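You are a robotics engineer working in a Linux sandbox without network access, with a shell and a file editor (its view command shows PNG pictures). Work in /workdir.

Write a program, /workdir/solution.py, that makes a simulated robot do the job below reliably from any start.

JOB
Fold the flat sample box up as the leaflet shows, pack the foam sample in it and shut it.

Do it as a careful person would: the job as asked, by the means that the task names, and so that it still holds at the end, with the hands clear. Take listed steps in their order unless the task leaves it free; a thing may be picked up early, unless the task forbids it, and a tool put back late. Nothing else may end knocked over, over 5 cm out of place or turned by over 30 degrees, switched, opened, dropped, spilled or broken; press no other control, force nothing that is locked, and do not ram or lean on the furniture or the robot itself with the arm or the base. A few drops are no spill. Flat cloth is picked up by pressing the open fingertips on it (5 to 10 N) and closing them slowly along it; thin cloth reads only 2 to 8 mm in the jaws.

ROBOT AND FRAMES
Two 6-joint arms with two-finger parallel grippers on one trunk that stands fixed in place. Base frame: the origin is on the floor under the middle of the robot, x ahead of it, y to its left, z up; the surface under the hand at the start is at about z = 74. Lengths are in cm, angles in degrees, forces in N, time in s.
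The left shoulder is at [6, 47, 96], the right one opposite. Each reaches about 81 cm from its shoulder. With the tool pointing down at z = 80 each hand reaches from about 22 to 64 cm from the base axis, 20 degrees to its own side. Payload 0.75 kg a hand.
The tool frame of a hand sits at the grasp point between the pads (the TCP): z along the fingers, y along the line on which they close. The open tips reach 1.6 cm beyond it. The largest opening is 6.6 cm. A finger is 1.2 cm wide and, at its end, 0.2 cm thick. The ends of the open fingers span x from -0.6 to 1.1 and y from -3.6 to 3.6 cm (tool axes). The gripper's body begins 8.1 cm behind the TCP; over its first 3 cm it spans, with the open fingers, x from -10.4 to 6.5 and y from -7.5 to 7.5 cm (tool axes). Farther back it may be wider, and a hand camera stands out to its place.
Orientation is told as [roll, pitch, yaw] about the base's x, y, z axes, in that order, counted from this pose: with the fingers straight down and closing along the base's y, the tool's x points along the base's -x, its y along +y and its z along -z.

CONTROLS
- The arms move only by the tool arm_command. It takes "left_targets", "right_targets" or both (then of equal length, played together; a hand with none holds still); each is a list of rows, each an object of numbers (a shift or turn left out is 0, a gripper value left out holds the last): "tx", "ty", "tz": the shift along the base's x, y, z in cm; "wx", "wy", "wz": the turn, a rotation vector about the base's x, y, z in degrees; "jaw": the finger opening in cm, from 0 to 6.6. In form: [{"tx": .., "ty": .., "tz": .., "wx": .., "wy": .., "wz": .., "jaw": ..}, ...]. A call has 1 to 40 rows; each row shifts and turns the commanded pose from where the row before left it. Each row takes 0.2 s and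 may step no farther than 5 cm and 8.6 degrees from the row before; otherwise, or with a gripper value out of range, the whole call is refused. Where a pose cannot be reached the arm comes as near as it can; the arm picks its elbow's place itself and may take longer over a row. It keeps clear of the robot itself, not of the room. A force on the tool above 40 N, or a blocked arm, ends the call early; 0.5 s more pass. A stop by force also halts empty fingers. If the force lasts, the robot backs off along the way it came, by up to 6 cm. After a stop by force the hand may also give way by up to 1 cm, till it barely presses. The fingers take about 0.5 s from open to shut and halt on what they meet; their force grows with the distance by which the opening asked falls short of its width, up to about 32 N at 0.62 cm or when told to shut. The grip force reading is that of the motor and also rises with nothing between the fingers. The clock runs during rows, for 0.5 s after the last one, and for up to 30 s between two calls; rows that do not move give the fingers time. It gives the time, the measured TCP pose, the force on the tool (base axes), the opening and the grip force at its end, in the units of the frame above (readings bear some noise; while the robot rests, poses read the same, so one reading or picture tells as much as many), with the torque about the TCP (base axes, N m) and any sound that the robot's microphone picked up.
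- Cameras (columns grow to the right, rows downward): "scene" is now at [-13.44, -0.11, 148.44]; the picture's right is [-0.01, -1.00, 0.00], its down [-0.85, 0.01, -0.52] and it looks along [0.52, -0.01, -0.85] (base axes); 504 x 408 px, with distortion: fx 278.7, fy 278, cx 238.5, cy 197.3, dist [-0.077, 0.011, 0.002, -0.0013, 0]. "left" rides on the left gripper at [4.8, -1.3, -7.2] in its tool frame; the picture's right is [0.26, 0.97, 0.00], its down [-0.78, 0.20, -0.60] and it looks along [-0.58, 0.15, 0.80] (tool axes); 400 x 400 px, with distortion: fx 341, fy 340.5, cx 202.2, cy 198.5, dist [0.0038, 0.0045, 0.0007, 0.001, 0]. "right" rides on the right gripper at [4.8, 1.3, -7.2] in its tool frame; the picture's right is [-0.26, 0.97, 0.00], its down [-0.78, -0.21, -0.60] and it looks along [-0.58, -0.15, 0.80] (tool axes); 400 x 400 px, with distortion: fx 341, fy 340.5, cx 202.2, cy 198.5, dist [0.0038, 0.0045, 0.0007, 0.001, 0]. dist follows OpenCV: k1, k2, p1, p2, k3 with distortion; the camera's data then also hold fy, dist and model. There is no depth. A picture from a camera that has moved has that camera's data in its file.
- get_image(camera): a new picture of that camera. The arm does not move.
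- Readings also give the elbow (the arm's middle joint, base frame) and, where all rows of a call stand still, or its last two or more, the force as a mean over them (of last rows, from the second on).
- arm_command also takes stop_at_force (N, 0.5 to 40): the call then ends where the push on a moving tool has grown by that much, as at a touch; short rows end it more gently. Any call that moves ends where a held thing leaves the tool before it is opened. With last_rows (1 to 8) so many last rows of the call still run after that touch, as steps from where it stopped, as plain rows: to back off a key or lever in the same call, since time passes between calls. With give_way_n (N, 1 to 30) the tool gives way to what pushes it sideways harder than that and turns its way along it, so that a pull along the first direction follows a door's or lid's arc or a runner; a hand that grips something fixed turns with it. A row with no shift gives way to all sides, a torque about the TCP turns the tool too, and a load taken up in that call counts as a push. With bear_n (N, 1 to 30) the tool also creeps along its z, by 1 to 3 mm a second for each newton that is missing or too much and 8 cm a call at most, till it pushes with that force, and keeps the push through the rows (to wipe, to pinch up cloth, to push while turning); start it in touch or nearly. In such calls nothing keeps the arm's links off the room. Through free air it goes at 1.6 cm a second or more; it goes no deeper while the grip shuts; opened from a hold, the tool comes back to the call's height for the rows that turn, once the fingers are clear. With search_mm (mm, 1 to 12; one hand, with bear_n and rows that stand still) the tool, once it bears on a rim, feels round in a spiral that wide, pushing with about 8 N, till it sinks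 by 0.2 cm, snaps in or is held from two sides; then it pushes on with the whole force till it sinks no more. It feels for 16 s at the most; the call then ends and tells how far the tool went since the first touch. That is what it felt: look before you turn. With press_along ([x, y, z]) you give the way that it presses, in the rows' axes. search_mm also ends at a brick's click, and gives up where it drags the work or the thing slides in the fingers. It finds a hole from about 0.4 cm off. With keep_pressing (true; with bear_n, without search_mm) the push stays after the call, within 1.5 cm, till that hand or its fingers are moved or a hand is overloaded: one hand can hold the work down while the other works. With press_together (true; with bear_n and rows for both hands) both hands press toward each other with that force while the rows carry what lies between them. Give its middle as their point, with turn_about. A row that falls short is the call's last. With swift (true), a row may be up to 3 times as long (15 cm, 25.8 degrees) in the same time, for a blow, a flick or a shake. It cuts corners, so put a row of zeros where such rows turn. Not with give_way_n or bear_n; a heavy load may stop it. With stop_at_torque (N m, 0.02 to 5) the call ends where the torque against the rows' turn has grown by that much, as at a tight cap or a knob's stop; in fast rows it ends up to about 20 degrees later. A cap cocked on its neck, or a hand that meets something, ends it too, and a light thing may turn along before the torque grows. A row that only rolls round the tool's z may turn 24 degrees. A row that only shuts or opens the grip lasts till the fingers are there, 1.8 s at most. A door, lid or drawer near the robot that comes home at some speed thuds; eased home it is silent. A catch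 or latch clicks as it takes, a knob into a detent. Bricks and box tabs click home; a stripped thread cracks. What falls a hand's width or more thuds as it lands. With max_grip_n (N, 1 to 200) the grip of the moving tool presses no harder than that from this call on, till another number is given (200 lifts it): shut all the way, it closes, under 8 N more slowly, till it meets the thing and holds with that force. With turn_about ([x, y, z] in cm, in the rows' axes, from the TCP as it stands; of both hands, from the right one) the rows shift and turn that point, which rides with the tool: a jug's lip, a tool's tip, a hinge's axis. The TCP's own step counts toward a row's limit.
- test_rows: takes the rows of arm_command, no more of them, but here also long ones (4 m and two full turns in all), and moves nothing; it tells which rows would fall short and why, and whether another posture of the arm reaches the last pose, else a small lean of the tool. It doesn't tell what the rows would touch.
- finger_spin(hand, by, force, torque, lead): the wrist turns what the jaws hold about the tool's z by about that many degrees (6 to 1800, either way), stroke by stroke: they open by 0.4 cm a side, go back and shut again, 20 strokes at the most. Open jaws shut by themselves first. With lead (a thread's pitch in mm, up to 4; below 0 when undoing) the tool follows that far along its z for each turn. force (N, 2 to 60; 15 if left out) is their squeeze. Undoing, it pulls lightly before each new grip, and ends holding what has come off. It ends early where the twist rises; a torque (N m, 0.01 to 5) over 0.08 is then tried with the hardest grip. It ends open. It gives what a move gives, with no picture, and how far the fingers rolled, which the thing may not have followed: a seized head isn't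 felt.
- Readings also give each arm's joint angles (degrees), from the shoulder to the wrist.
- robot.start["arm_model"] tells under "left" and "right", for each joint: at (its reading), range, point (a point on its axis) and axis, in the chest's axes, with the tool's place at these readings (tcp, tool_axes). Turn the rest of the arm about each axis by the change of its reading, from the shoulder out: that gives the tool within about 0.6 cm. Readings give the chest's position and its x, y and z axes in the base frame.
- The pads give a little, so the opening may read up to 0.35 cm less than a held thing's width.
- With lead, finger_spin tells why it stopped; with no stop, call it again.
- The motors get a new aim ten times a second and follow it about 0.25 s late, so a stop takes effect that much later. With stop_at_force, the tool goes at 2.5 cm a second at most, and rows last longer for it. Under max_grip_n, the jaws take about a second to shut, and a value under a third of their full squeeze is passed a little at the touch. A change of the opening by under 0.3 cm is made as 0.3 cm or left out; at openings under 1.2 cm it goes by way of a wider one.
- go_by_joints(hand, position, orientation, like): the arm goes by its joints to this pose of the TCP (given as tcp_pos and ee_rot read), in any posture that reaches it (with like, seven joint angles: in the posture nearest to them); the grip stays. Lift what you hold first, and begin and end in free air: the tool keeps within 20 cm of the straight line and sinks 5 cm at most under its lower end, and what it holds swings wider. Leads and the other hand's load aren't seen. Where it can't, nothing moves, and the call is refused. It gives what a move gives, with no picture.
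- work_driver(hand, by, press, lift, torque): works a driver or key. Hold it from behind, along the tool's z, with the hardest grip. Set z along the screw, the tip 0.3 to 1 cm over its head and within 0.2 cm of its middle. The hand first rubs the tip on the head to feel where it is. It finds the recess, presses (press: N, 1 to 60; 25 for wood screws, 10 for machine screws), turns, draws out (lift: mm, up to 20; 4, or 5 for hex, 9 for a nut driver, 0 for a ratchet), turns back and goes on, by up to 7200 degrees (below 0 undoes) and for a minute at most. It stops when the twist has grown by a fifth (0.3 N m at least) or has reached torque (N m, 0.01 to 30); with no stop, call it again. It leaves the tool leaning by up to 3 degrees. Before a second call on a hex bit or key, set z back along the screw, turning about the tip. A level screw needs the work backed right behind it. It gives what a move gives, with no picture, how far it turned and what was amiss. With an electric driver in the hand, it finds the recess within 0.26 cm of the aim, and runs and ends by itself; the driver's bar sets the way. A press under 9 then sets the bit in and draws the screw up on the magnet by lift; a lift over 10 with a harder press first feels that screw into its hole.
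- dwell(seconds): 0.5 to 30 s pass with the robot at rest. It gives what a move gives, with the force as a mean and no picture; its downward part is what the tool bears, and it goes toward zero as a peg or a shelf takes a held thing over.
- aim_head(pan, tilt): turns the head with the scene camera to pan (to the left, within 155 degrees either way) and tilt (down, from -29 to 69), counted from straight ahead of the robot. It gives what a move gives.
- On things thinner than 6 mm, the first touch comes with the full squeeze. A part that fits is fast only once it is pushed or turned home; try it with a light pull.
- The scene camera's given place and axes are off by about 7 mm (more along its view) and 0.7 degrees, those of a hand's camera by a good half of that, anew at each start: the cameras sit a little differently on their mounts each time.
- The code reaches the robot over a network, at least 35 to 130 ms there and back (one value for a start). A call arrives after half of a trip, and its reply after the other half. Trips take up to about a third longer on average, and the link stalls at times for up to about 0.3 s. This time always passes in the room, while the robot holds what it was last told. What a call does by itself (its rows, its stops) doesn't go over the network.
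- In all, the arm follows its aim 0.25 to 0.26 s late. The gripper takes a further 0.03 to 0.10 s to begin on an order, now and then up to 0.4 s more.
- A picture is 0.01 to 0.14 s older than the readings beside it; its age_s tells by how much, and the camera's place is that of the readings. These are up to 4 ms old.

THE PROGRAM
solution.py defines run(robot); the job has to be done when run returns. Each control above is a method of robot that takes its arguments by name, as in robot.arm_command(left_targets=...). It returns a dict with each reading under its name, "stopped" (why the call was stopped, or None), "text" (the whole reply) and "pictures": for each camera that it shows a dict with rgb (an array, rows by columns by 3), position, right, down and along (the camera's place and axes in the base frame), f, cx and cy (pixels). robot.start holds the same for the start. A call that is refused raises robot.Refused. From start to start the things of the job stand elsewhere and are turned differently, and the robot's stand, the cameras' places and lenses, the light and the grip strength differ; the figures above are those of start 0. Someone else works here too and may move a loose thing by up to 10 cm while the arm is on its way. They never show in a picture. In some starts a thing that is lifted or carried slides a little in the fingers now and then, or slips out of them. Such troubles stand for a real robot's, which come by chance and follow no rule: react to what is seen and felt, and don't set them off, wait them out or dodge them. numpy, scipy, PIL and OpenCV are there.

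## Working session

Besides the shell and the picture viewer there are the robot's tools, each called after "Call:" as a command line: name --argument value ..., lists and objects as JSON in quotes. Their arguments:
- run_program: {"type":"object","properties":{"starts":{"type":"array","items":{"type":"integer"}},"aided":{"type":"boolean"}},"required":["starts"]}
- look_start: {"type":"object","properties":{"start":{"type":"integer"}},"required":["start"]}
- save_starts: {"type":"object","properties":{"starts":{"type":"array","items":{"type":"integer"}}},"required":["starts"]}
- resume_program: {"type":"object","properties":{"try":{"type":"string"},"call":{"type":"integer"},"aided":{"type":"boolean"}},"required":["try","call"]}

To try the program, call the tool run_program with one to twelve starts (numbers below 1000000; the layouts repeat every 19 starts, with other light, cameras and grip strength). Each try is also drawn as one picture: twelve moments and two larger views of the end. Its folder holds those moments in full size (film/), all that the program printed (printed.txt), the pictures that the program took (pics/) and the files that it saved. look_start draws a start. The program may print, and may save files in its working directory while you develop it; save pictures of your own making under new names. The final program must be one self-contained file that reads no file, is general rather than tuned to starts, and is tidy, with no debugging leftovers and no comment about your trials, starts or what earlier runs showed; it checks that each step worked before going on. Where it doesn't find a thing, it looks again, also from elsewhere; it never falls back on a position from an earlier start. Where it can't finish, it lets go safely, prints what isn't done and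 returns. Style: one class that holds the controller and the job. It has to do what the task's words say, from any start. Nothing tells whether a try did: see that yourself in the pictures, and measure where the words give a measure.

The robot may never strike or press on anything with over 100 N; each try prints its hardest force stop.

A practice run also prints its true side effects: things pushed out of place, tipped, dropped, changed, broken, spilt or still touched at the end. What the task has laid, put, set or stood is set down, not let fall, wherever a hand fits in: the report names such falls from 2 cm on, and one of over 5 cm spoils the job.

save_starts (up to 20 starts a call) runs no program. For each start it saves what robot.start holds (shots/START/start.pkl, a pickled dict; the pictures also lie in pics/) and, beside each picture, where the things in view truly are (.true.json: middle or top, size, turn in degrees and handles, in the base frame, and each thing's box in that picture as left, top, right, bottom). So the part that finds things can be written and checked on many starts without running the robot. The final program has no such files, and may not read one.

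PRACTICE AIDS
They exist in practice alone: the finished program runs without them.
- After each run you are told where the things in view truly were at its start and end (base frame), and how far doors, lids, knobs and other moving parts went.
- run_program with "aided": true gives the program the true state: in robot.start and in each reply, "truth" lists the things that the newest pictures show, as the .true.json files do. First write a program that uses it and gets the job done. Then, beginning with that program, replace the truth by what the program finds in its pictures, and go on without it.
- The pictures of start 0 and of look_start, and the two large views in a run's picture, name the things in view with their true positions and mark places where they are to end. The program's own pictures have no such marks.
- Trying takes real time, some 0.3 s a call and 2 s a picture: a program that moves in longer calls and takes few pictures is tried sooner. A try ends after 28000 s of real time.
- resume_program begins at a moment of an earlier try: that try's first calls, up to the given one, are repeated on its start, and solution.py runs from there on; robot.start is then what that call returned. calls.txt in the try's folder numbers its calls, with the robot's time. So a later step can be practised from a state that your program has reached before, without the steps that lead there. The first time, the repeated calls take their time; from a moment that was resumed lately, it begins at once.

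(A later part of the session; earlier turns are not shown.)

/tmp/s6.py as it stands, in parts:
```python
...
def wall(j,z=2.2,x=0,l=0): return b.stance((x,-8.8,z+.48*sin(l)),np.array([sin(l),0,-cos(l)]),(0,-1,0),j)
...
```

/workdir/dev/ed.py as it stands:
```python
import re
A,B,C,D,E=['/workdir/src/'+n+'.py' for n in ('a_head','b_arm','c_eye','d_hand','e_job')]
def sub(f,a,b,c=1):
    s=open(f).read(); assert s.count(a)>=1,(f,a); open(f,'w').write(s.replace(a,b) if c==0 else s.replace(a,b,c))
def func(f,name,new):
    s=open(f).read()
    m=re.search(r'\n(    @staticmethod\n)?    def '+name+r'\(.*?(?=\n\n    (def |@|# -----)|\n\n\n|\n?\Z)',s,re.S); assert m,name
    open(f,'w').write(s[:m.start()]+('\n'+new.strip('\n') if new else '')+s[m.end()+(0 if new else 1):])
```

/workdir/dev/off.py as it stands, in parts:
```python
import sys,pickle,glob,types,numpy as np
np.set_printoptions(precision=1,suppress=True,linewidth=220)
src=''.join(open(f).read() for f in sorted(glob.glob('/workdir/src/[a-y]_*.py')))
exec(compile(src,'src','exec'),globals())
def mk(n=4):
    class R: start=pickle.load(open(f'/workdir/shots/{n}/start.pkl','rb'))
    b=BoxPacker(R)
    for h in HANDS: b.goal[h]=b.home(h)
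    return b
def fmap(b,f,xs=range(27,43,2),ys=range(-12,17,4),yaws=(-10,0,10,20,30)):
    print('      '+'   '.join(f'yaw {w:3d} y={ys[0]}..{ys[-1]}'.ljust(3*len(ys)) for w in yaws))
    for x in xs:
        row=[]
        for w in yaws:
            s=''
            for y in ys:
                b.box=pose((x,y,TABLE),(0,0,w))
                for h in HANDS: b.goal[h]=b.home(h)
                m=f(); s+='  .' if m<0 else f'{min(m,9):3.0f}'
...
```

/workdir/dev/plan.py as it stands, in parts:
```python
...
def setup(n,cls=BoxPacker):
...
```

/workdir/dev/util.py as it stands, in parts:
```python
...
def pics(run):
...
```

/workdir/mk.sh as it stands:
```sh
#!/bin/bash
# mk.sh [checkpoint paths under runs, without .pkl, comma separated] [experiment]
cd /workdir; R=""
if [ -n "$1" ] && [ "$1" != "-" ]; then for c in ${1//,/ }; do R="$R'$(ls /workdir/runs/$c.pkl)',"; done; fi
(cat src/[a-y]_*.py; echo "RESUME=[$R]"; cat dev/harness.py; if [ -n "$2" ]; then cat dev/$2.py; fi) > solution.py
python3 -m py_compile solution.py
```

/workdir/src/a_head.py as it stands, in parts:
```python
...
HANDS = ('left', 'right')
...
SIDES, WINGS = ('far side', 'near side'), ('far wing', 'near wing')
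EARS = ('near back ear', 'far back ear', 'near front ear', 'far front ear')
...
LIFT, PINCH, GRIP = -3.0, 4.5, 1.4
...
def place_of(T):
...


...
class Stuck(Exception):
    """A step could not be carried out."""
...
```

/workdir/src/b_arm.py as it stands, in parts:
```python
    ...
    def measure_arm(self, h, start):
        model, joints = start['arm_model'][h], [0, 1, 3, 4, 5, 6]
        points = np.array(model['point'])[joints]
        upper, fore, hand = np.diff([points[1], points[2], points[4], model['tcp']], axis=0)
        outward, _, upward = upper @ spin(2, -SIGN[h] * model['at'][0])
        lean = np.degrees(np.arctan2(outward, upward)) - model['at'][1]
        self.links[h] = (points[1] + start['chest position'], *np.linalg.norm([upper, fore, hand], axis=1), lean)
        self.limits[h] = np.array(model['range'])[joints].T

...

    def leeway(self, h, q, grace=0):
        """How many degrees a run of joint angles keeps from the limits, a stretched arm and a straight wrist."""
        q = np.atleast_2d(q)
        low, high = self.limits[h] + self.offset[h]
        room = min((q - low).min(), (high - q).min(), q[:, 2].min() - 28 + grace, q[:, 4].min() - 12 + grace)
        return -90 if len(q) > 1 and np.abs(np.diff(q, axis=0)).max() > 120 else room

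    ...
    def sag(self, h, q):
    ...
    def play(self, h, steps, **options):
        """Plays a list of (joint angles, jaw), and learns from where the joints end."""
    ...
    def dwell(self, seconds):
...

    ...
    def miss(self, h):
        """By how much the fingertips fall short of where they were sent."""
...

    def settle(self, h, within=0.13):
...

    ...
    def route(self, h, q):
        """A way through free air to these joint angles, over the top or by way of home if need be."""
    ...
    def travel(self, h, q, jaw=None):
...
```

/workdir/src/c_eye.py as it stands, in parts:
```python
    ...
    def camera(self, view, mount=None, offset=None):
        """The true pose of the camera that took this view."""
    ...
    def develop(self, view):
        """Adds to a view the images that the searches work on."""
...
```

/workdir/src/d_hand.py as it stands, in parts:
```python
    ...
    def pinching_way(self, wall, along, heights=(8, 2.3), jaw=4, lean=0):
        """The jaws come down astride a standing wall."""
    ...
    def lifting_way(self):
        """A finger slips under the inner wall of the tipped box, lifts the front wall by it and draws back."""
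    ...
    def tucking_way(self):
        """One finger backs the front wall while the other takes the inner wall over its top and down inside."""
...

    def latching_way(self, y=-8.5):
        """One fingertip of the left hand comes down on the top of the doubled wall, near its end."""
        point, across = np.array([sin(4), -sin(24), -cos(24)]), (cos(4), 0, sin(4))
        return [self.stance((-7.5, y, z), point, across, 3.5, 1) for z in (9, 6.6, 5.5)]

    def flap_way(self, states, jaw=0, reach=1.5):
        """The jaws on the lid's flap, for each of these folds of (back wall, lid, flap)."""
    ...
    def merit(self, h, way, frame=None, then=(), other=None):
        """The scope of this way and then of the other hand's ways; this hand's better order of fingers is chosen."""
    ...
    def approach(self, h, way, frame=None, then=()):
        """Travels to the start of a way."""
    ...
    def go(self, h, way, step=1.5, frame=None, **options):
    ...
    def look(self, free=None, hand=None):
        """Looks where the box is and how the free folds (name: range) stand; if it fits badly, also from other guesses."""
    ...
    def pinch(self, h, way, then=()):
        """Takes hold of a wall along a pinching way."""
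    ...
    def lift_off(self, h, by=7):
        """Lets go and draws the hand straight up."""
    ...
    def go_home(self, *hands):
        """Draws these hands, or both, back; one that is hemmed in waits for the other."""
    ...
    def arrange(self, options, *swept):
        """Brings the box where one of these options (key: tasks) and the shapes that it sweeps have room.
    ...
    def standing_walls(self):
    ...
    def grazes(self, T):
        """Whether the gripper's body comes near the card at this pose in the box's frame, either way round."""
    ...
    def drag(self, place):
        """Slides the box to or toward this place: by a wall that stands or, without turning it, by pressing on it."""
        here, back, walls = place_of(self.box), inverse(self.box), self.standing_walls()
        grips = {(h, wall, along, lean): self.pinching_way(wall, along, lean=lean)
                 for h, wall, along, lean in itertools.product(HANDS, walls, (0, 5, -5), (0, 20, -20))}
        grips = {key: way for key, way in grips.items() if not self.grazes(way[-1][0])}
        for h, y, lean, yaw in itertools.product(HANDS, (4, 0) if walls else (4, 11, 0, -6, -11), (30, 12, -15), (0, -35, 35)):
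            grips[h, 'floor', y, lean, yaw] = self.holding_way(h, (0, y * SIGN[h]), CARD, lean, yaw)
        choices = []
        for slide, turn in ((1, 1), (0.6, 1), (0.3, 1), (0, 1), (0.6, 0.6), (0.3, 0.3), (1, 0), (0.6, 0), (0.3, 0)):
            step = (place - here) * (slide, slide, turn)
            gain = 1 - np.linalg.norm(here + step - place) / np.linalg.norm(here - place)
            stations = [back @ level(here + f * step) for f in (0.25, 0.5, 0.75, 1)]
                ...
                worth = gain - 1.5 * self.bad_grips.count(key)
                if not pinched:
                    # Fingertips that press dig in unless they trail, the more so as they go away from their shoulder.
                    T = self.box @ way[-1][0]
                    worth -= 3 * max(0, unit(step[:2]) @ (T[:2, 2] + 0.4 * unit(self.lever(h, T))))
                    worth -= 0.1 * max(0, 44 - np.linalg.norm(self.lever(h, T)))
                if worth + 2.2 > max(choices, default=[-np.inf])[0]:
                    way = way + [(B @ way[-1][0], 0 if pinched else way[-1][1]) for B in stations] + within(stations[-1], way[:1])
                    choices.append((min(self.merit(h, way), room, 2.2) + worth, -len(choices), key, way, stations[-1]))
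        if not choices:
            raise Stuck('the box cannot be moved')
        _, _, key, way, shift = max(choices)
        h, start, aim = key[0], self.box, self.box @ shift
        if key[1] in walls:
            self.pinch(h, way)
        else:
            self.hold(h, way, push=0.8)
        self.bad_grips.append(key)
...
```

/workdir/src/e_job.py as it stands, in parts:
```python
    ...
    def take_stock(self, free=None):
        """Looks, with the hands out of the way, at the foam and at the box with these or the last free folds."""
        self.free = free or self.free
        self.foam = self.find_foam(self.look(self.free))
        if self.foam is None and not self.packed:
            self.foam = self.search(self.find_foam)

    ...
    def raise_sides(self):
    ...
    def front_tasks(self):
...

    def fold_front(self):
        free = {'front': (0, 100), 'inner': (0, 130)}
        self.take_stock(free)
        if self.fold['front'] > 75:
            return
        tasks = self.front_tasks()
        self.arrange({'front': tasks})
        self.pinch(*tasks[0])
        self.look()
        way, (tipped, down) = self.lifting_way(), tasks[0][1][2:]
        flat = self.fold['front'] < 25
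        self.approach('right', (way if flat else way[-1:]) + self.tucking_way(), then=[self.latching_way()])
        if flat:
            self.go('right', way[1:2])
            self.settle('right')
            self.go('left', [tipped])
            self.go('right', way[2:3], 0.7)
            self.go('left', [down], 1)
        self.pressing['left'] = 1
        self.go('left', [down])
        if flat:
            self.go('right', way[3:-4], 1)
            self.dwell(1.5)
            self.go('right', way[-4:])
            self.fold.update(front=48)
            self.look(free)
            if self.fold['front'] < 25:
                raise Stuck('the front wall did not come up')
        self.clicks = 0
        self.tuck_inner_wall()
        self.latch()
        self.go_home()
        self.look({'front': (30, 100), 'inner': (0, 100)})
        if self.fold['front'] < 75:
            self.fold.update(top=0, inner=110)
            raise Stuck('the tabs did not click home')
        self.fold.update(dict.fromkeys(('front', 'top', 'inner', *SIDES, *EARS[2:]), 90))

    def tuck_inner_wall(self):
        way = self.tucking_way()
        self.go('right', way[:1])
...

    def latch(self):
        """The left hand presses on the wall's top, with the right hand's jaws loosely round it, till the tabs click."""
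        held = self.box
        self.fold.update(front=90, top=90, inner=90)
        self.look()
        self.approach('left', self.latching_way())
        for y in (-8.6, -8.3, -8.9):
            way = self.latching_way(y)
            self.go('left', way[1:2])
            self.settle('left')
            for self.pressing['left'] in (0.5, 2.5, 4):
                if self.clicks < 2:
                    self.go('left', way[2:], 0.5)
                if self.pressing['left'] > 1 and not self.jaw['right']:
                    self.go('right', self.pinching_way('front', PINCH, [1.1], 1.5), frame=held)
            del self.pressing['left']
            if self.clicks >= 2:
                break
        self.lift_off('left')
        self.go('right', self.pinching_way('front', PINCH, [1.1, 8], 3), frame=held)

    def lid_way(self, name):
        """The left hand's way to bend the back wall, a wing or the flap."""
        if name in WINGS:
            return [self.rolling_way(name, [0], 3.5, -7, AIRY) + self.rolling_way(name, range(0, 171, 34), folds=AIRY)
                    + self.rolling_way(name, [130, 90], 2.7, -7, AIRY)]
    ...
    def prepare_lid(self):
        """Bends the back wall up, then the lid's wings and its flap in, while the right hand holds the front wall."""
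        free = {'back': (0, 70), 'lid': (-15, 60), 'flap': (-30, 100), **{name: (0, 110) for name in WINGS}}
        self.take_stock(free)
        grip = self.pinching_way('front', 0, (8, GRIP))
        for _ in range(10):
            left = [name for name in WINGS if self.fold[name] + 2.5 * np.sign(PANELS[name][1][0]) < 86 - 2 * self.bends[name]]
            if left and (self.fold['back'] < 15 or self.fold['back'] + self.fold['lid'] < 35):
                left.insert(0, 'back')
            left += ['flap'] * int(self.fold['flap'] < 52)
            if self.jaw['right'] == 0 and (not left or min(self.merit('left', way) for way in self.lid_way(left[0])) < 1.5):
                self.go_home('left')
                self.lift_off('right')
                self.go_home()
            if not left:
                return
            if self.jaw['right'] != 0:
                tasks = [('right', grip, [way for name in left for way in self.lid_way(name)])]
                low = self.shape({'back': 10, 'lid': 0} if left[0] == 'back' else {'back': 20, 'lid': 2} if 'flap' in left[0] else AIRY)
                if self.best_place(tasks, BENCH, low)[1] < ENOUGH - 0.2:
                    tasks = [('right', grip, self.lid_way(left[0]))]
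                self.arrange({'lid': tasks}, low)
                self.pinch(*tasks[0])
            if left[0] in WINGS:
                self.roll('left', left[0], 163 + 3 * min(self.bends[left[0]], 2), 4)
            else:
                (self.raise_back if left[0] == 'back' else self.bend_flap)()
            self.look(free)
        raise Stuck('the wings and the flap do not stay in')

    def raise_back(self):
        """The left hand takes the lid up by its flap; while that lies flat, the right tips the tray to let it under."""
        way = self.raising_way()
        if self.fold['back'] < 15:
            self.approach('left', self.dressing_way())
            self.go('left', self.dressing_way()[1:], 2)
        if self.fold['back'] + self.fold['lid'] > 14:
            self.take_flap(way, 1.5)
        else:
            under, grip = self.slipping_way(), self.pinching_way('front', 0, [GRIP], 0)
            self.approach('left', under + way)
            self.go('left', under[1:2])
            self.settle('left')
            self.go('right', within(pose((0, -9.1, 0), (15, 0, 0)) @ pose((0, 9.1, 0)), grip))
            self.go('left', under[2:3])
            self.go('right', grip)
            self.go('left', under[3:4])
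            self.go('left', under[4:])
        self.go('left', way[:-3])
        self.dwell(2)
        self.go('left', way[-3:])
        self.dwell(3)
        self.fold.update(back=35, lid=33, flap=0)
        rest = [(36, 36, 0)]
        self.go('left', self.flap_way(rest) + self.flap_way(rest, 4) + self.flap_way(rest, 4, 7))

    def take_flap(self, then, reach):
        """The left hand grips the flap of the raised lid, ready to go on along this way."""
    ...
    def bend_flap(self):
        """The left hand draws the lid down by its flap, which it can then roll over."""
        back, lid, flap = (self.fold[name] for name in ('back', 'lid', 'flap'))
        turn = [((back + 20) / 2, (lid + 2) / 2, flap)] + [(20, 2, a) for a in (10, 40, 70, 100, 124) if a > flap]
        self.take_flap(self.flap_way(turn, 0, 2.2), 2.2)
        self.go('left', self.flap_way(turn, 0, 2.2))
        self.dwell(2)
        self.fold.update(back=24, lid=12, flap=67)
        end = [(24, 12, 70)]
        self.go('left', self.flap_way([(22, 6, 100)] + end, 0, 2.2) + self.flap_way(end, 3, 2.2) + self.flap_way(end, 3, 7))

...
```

```bash
cd /workdir && cat > /tmp/d43.py <<'E'
import sys; sys.argv=['x']
exec(open('/workdir/dev/plan.py').read().split("if __name__")[0])
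c=pickle.load(open('runs/085_start43/ck_raise_sides2.pkl','rb'))
b=setup(5,Sim); b.__dict__.update(c)
print(place_of(b.box),place_of(b.leaflet),b.standing_walls())
for h in HANDS:
  for along in (0,5,-5):
    o=[]
    for lean in (0,20,-20):
      way=b.pinching_way('far side',along,lean=lean)
      o.append((round(b.merit(h,way),1),b.grazes(way[-1][0])))
    print(h,along,o)
b.raise_sides()
E
python3 /tmp/d43.py 2>&1 | tail -12; cat dev/pics.py | head -40
```

```text
  File "/tmp/d43.py", line 13, in <module>
    b.raise_sides()
    ~~~~~~~~~~~~~^^
  File "src", line 1512, in raise_sides
  File "src", line 1544, in raise_side
  File "<string>", line 40, in arrange
  File "src", line 1283, in arrange
  File "<string>", line 36, in drag
  File "src", line 1330, in drag
  File "src", line 1162, in pinch
  File "src", line 1113, in approach
Stuck: the left hand has no room
exec(open('/workdir/dev/off.py').read())
import json,os
from PIL import Image
def allviews(cams=('scene',)):
    out=[]
    for n in list(range(19))+list(range(100,140)):
        b=mk(n)
        for c in cams:
            v=dict(b.robot.start['pictures'][c],name=c)
            if c in HANDS: v['q']=b.q[c].copy(); v['jaw']=OPEN
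            T={}
            for cc in ('scene','left','right'):
                T.update({t['name'].replace('flat sample box ',''):t for t in json.load(open(f'/workdir/shots/{n}/pics/000_{cc}.true.json'))['things']})
            out.append((n,b,v,T))
    return out
def homeviews():
    out=[]
    for f in sorted(glob.glob('/workdir/runs/060*/log.pkl')):
        l=pickle.load(open(f,'rb'))[0]; n=int(f[-10:-8]); b=mk(n%19)
        T={t['name'].replace('flat sample box ',''):t for cc in ('scene','left','right') for t in json.load(open(f'/workdir/shots/{n%19}/pics/000_{cc}.true.json'))['things']}
        out.append((n,b,l['view'],T))
    return out
def tbox(T): t=T['flat sample box']; return pose((*t['centre'][:2],TABLE),(0,0,t['yaw']))
def show(ims,n=4,f='/tmp/a.png'):
    H=max(i.shape[0] for i in ims); W=max(i.shape[1] for i in ims)
    ims=[np.pad(i if i.ndim==3 else np.dstack([i]*3),((0,H-i.shape[0]),(0,W-i.shape[1]),(0,0))) for i in ims]
    ims+= [ims[0]*0]*(-len(ims)%n)
    Image.fromarray(np.vstack([np.hstack(ims[i:i+n]) for i in range(0,len(ims),n)]).astype(np.uint8)).save(f)
LAY={}
for f in glob.glob('/workdir/shots/*/pics/*.true.json'):
    LAY.setdefault(int(f.split('/')[3])%19,{}).update({t['name']:t for t in json.load(open(f))['things']})
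for f in glob.glob('/workdir/runs/060*/log.pkl'):
    LAY[int(f[-10:-8])%19].update(pickle.load(open(f,'rb'))[0]['T'])
def truths(n):
    T=LAY[n%19]; L=T.get('leaflet for the sample box'); f=T['foam sample']
    return tbox(T), L and level((*L['centre'][:2],L['yaw']+90))@pose((-9.65,0,0)), level((*f['centre'][:2],f['yaw']))
pl=lambda T:np.r_[T[:2,3],turn_of(T)[2]] if T is not None else np.full(3,np.nan)
def dpl(A,B):
    d=pl(A)-pl(B); d[2]=(d[2]+180)%360-180; return d
def draw(b,im,v,eye,P,c,k=1):
```

```bash
cd /workdir && python3 /tmp/d43.py 2>&1 | head -8; cat >> /tmp/d43.py <<'E'
E
sed -i 's/^b.raise_sides()/import builtins\nom=builtins.max\ndef mx(*a,**k):\n    if len(a)==1 and not k and isinstance(a[0],list) and a[0] and isinstance(a[0][0],tuple) and len(a[0][0])==5:\n        for c in sorted(a[0],key=lambda c:-c[0])[:8]: print(round(c[0],2),c[2],place_of(b.box@c[4]),round(b.merit(c[2][0],c[3]),2),round(b.rate(place_of(b.box@c[4]),[],b.shape()),1))\n    return om(*a,**k)\nmax=mx\nb.raise_sides()/' /tmp/d43.py; python3 /tmp/d43.py 2>&1 | sed -n 8,17p
```

```text
[39.4 -0.7 15.6] [52.  32.  -5.5] ['far side']
left 0 [(np.float64(-5.6), np.False_), (np.float64(-5.6), np.False_), (np.float64(1.2), np.False_)]
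left 5 [(np.float64(0.2), np.False_), (np.float64(-5.6), np.False_), (np.float64(-0.8), np.False_)]
left -5 [(np.float64(-5.6), np.False_), (np.float64(-5.6), np.False_), (np.float64(-1.4), np.False_)]
right 0 [(np.float64(-5.6), np.False_), (np.float64(-5.6), np.False_), (np.float64(-5.6), np.False_)]
right 5 [(np.float64(-5.6), np.False_), (np.float64(-5.6), np.False_), (np.float64(-5.6), np.False_)]
right -5 [(np.float64(-5.6), np.False_), (np.float64(1.2), np.False_), (np.float64(-5.6), np.False_)]
Traceback (most recent call last):
0.61 ('left', 'far side', 0, -20) [39.4 -0.7 31. ] -0.22 3.5
0.44 ('left', 'far side', 5, 0) [39.4 -0.7 31. ] -0.38 3.5
0.18 ('left', 'far side', 5, -20) [41.2  1.2 31. ] -0.82 3.5
0.12 ('left', 'far side', 5, 0) [39.9 -0.1 31. ] -0.76 3.5
0.11 ('left', 'far side', 5, -20) [40.5  0.5 31. ] -0.82 3.5
0.09 ('left', 'far side', 0, -20) [39.9 -0.1 31. ] -0.79 3.5
0.06 ('left', 'far side', 5, -20) [39.9 -0.1 31. ] -0.82 3.5
0.01 ('left', 'far side', 5, -20) [39.4 -0.7 31. ] -0.82 3.5
Traceback (most recent call last):
  File "/tmp/d43.py", line 20, in <module>
```

```bash
cd /workdir && cat > /tmp/e.py <<'E'
exec(open('dev/ed.py').read())
# joints
sub(A,"self.limits[h] = np.array(model['range'])[joints].T","self.limits[h] = np.array(model['range'])[joints].T + [[2], [-2]]")
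sub(A,"""        room = min((q - low).min(), (high - q).min(), q[:, 2].min() - 28 + grace, q[:, 4].min() - 12 + grace)
""","""        awkward = min(q[:, 2].min() - 29, 166 - q[:, 2].max(), q[:, 4].min() - 12)
        room = min((q - low).min(), (high - q).min(), awkward + grace)
""") if 'def leeway' in open(A).read() else None
print('leeway in A' if 'def leeway' in open(A).read() else 'leeway in B')
E
grep -n "def leeway\|def measure_arm\|def note\|def travel" src/*.py
```

```text
src/b_arm.py:3:    def measure_arm(self, h, start):
src/b_arm.py:43:    def leeway(self, h, q, grace=0):
src/b_arm.py:131:    def note(self, reading, moved=None, went=0):
src/b_arm.py:253:    def travel(self, h, q, jaw=None):
```

```bash
cd /workdir && cat > /tmp/e.py <<'E'
exec(open('dev/ed.py').read())
sub(B,"self.limits[h] = np.array(model['range'])[joints].T","self.limits[h] = np.array(model['range'])[joints].T + [[2], [-2]]")
sub(B,"""        room = min((q - low).min(), (high - q).min(), q[:, 2].min() - 28 + grace, q[:, 4].min() - 12 + grace)
""","""        awkward = min(q[:, 2].min() - 29, 166 - q[:, 2].max(), q[:, 4].min() - 12)
        room = min((q - low).min(), (high - q).min(), awkward + grace)
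""")
sub(B,"keeps from the limits, a stretched arm and a straight wrist.","keeps from the limits, a stretched or folded arm and a straight wrist.")
func(B,'travel','''    def travel(self, h, q, jaw=None):
        """Moves through free air, where all that play and sag do not explain is an error in the aim."""
        self.play(h, [(p, self.jaw[h] if jaw is None else jaw) for p in self.route(h, q)])
        self.aim[h], self.bias[h] = self.q[h] + self.slack[h] - self.sag(h, self.q[h]), np.zeros(6)
''')
sub(D,"itertools.product(HANDS, walls, (0, 5, -5), (0, 20, -20))}","itertools.product(HANDS, walls, (0, 5, -5), (0, 20, -20, 35, -35))}")
sub(D,"""                    choices.append((min(self.merit(h, way), room, 2.2) + worth, -len(choices), key, way, stations[-1]))
""","""                    if (merit := self.merit(h, way)) > 0.2:
                        choices.append((min(merit, room, 2.2) + worth, -len(choices), key, way, stations[-1]))
""")
func(E,'fold_front','''    def fold_front(self):
        self.take_stock({'front': (0, 100), 'inner': (0, 130)})
        if self.fold['front'] < 75:
            self.clicks = 0
            self.raise_front()
            self.tuck_inner_wall()
            self.latch()
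        elif self.clicks < 2:
            task = 'right', self.pinching_way('front', PINCH, (8, 1.1), 3), [self.latching_way()]
            self.arrange({'latch': [task]})
            self.pinch(*task)
            self.latch()
        self.go_home()
        self.look({'front': (30, 100), 'inner': (0, 100)})
        if self.fold['front'] < 75:
            self.fold.update(top=0, inner=110)
        if self.fold['front'] < 75 or self.clicks < 2:
            raise Stuck('the tabs did not click home')
        self.fold.update(dict.fromkeys(('front', 'top', 'inner', *SIDES, *EARS[2:]), 90))

    def raise_front(self):
        """The left hand tips the box to let the right one under the front wall, then holds it while that is bent up."""
        tasks = self.front_tasks()
        self.arrange({'front': tasks})
        self.pinch(*tasks[0])
        self.look()
        way, (tipped, down) = self.lifting_way(), tasks[0][1][2:]
        flat = self.fold['front'] < 25
        self.approach('right', (way if flat else way[-1:]) + self.tucking_way(), then=[self.latching_way()])
        if flat:
            self.go('right', way[1:2])
            self.settle('right')
            self.go('left', [tipped])
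            self.go('right', way[2:3], 0.7)
            self.go('left', [down], 1)
        self.pressing['left'] = 1
        self.go('left', [down])
        if flat:
            self.go('right', way[3:-4], 1)
            self.dwell(1.5)
            self.go('right', way[-4:])
            self.fold.update(front=48)
            self.look(self.free)
            if self.fold['front'] < 25:
                raise Stuck('the front wall did not come up')
''')
func(E,'latch','''    def latch(self):
        """The left hand presses on the wall's top, with the right hand's jaws loosely round it, till the tabs click."""
        held, y = self.box, -8.65
        self.fold.update(front=90, top=90, inner=90)
        self.look()
        self.approach('left', self.latching_way())
        for nudge in (0.3, 0.2, 0.2, 0.2):
            way = self.latching_way(y)
            self.go('left', way[1:2])
            self.settle('left')
            for self.pressing['left'] in (0.5, 2.5, 3.5):
                self.go('left', way[2:], 0.5)
                _, aside, sunk = self.miss('left') @ self.box[:3, :3]
                if sunk < 0.6 and self.pressing['left'] > 1 and not self.jaw['right']:
                    self.go('right', self.pinching_way('front', PINCH, [1.1], 1.5), frame=held)
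                if sunk > 0.6 or self.clicks >= 2:
                    break
            del self.pressing['left']
            if self.clicks >= 2:
                break
            # Back from the side on which the fingertip slipped off; else nearer to the inner wall.
            y += nudge * (np.sign(aside) if sunk > 0.6 else 1)
        self.lift_off('left')
        self.go('right', self.pinching_way('front', PINCH, [1.1, 8], 3), frame=held)
''')
sub(D,"def latching_way(self, y=-8.5):","def latching_way(self, y=-8.65):")
sub(E,"""        free = {'back': (0, 70), 'lid': (-15, 60), 'flap': (-30, 100), **{name: (0, 110) for name in WINGS}}
        self.take_stock(free)
        grip = self.pinching_way('front', 0, (8, GRIP))
        for _ in range(10):
""","""        free = {'back': (0, 70), 'lid': (-15, 60), **{name: (0, 110) for name in WINGS}}
        self.take_stock({**free, 'flap': (-50, 100)} if self.bends['flap'] else free)
        grip = self.pinching_way('front', 0, (8, GRIP))
        for _ in range(14):
""")
sub(E,"""                self.lift_off('right')
                self.go_home()
            if not left:
""","""                self.lift_off('right')
                self.go_home()
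                self.take_stock()
                continue
            if not left:
""")
sub(E,"""            self.look(free)
        raise Stuck('the wings and""","""            self.look(self.free)
        raise Stuck('the wings and""")
sub(E,"""        self.take_flap(self.flap_way(turn, 0, 2.2), 2.2)
""","""        self.free['flap'] = (-50, 100)
        self.bends['flap'] += 1
        self.take_flap(self.flap_way(turn, 0, 2.2), 2.2)
""")
sub(E,"self.fold.update(back=35, lid=33, flap=0)","self.fold.update(back=30, lid=33, flap=-2)")
E
python3 /tmp/e.py && ./mk.sh - && python3 /tmp/d43.py 2>&1 | sed -n 8,30p | grep -v "^[0-9]"
cat > dev/foamtest.py <<'E'
exec(open('/workdir/dev/pics.py').read())
def views():
    for f in sorted(glob.glob('/workdir/runs/08[2-9]*/log.pkl')):
        L=pickle.load(open(f,'rb')); b=mk(int(f.split('start')[1].split('/')[0].split('_')[0])%19)
        for i,l in enumerate(L):
            v=b.develop(dict(l['view']))
            if v['name']!='scene' and l['foam'] is not None and l['n']>42 and L[i-1]['n']==l['n']-1 and 'fit' not in L[i-1]:
                b.mount[v['name']]=l['mount']; b.offset=l['offset']; yield f[14:25],b,v,l
if __name__=='__main__':
    out=[]
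    for r,b,v,l in views(): out.append((r,v,l['n'],l['mount'],l['offset'],l['foam'],l['truth'][2],b.camera(v)))
    pickle.dump(out,open('/tmp/foamviews.pkl','wb')); print(len(out))
E
python3 dev/foamtest.py
```

```text
Traceback (most recent call last):
  File "/tmp/d43.py", line 20, in <module>
    b.raise_sides()
    ~~~~~~~~~~~~~^^
  File "src", line 1515, in raise_sides
  File "src", line 1547, in raise_side
  File "<string>", line 40, in arrange
  File "src", line 1285, in arrange
  File "<string>", line 36, in drag
  File "src", line 1329, in drag
Stuck: the box cannot be moved
46
```

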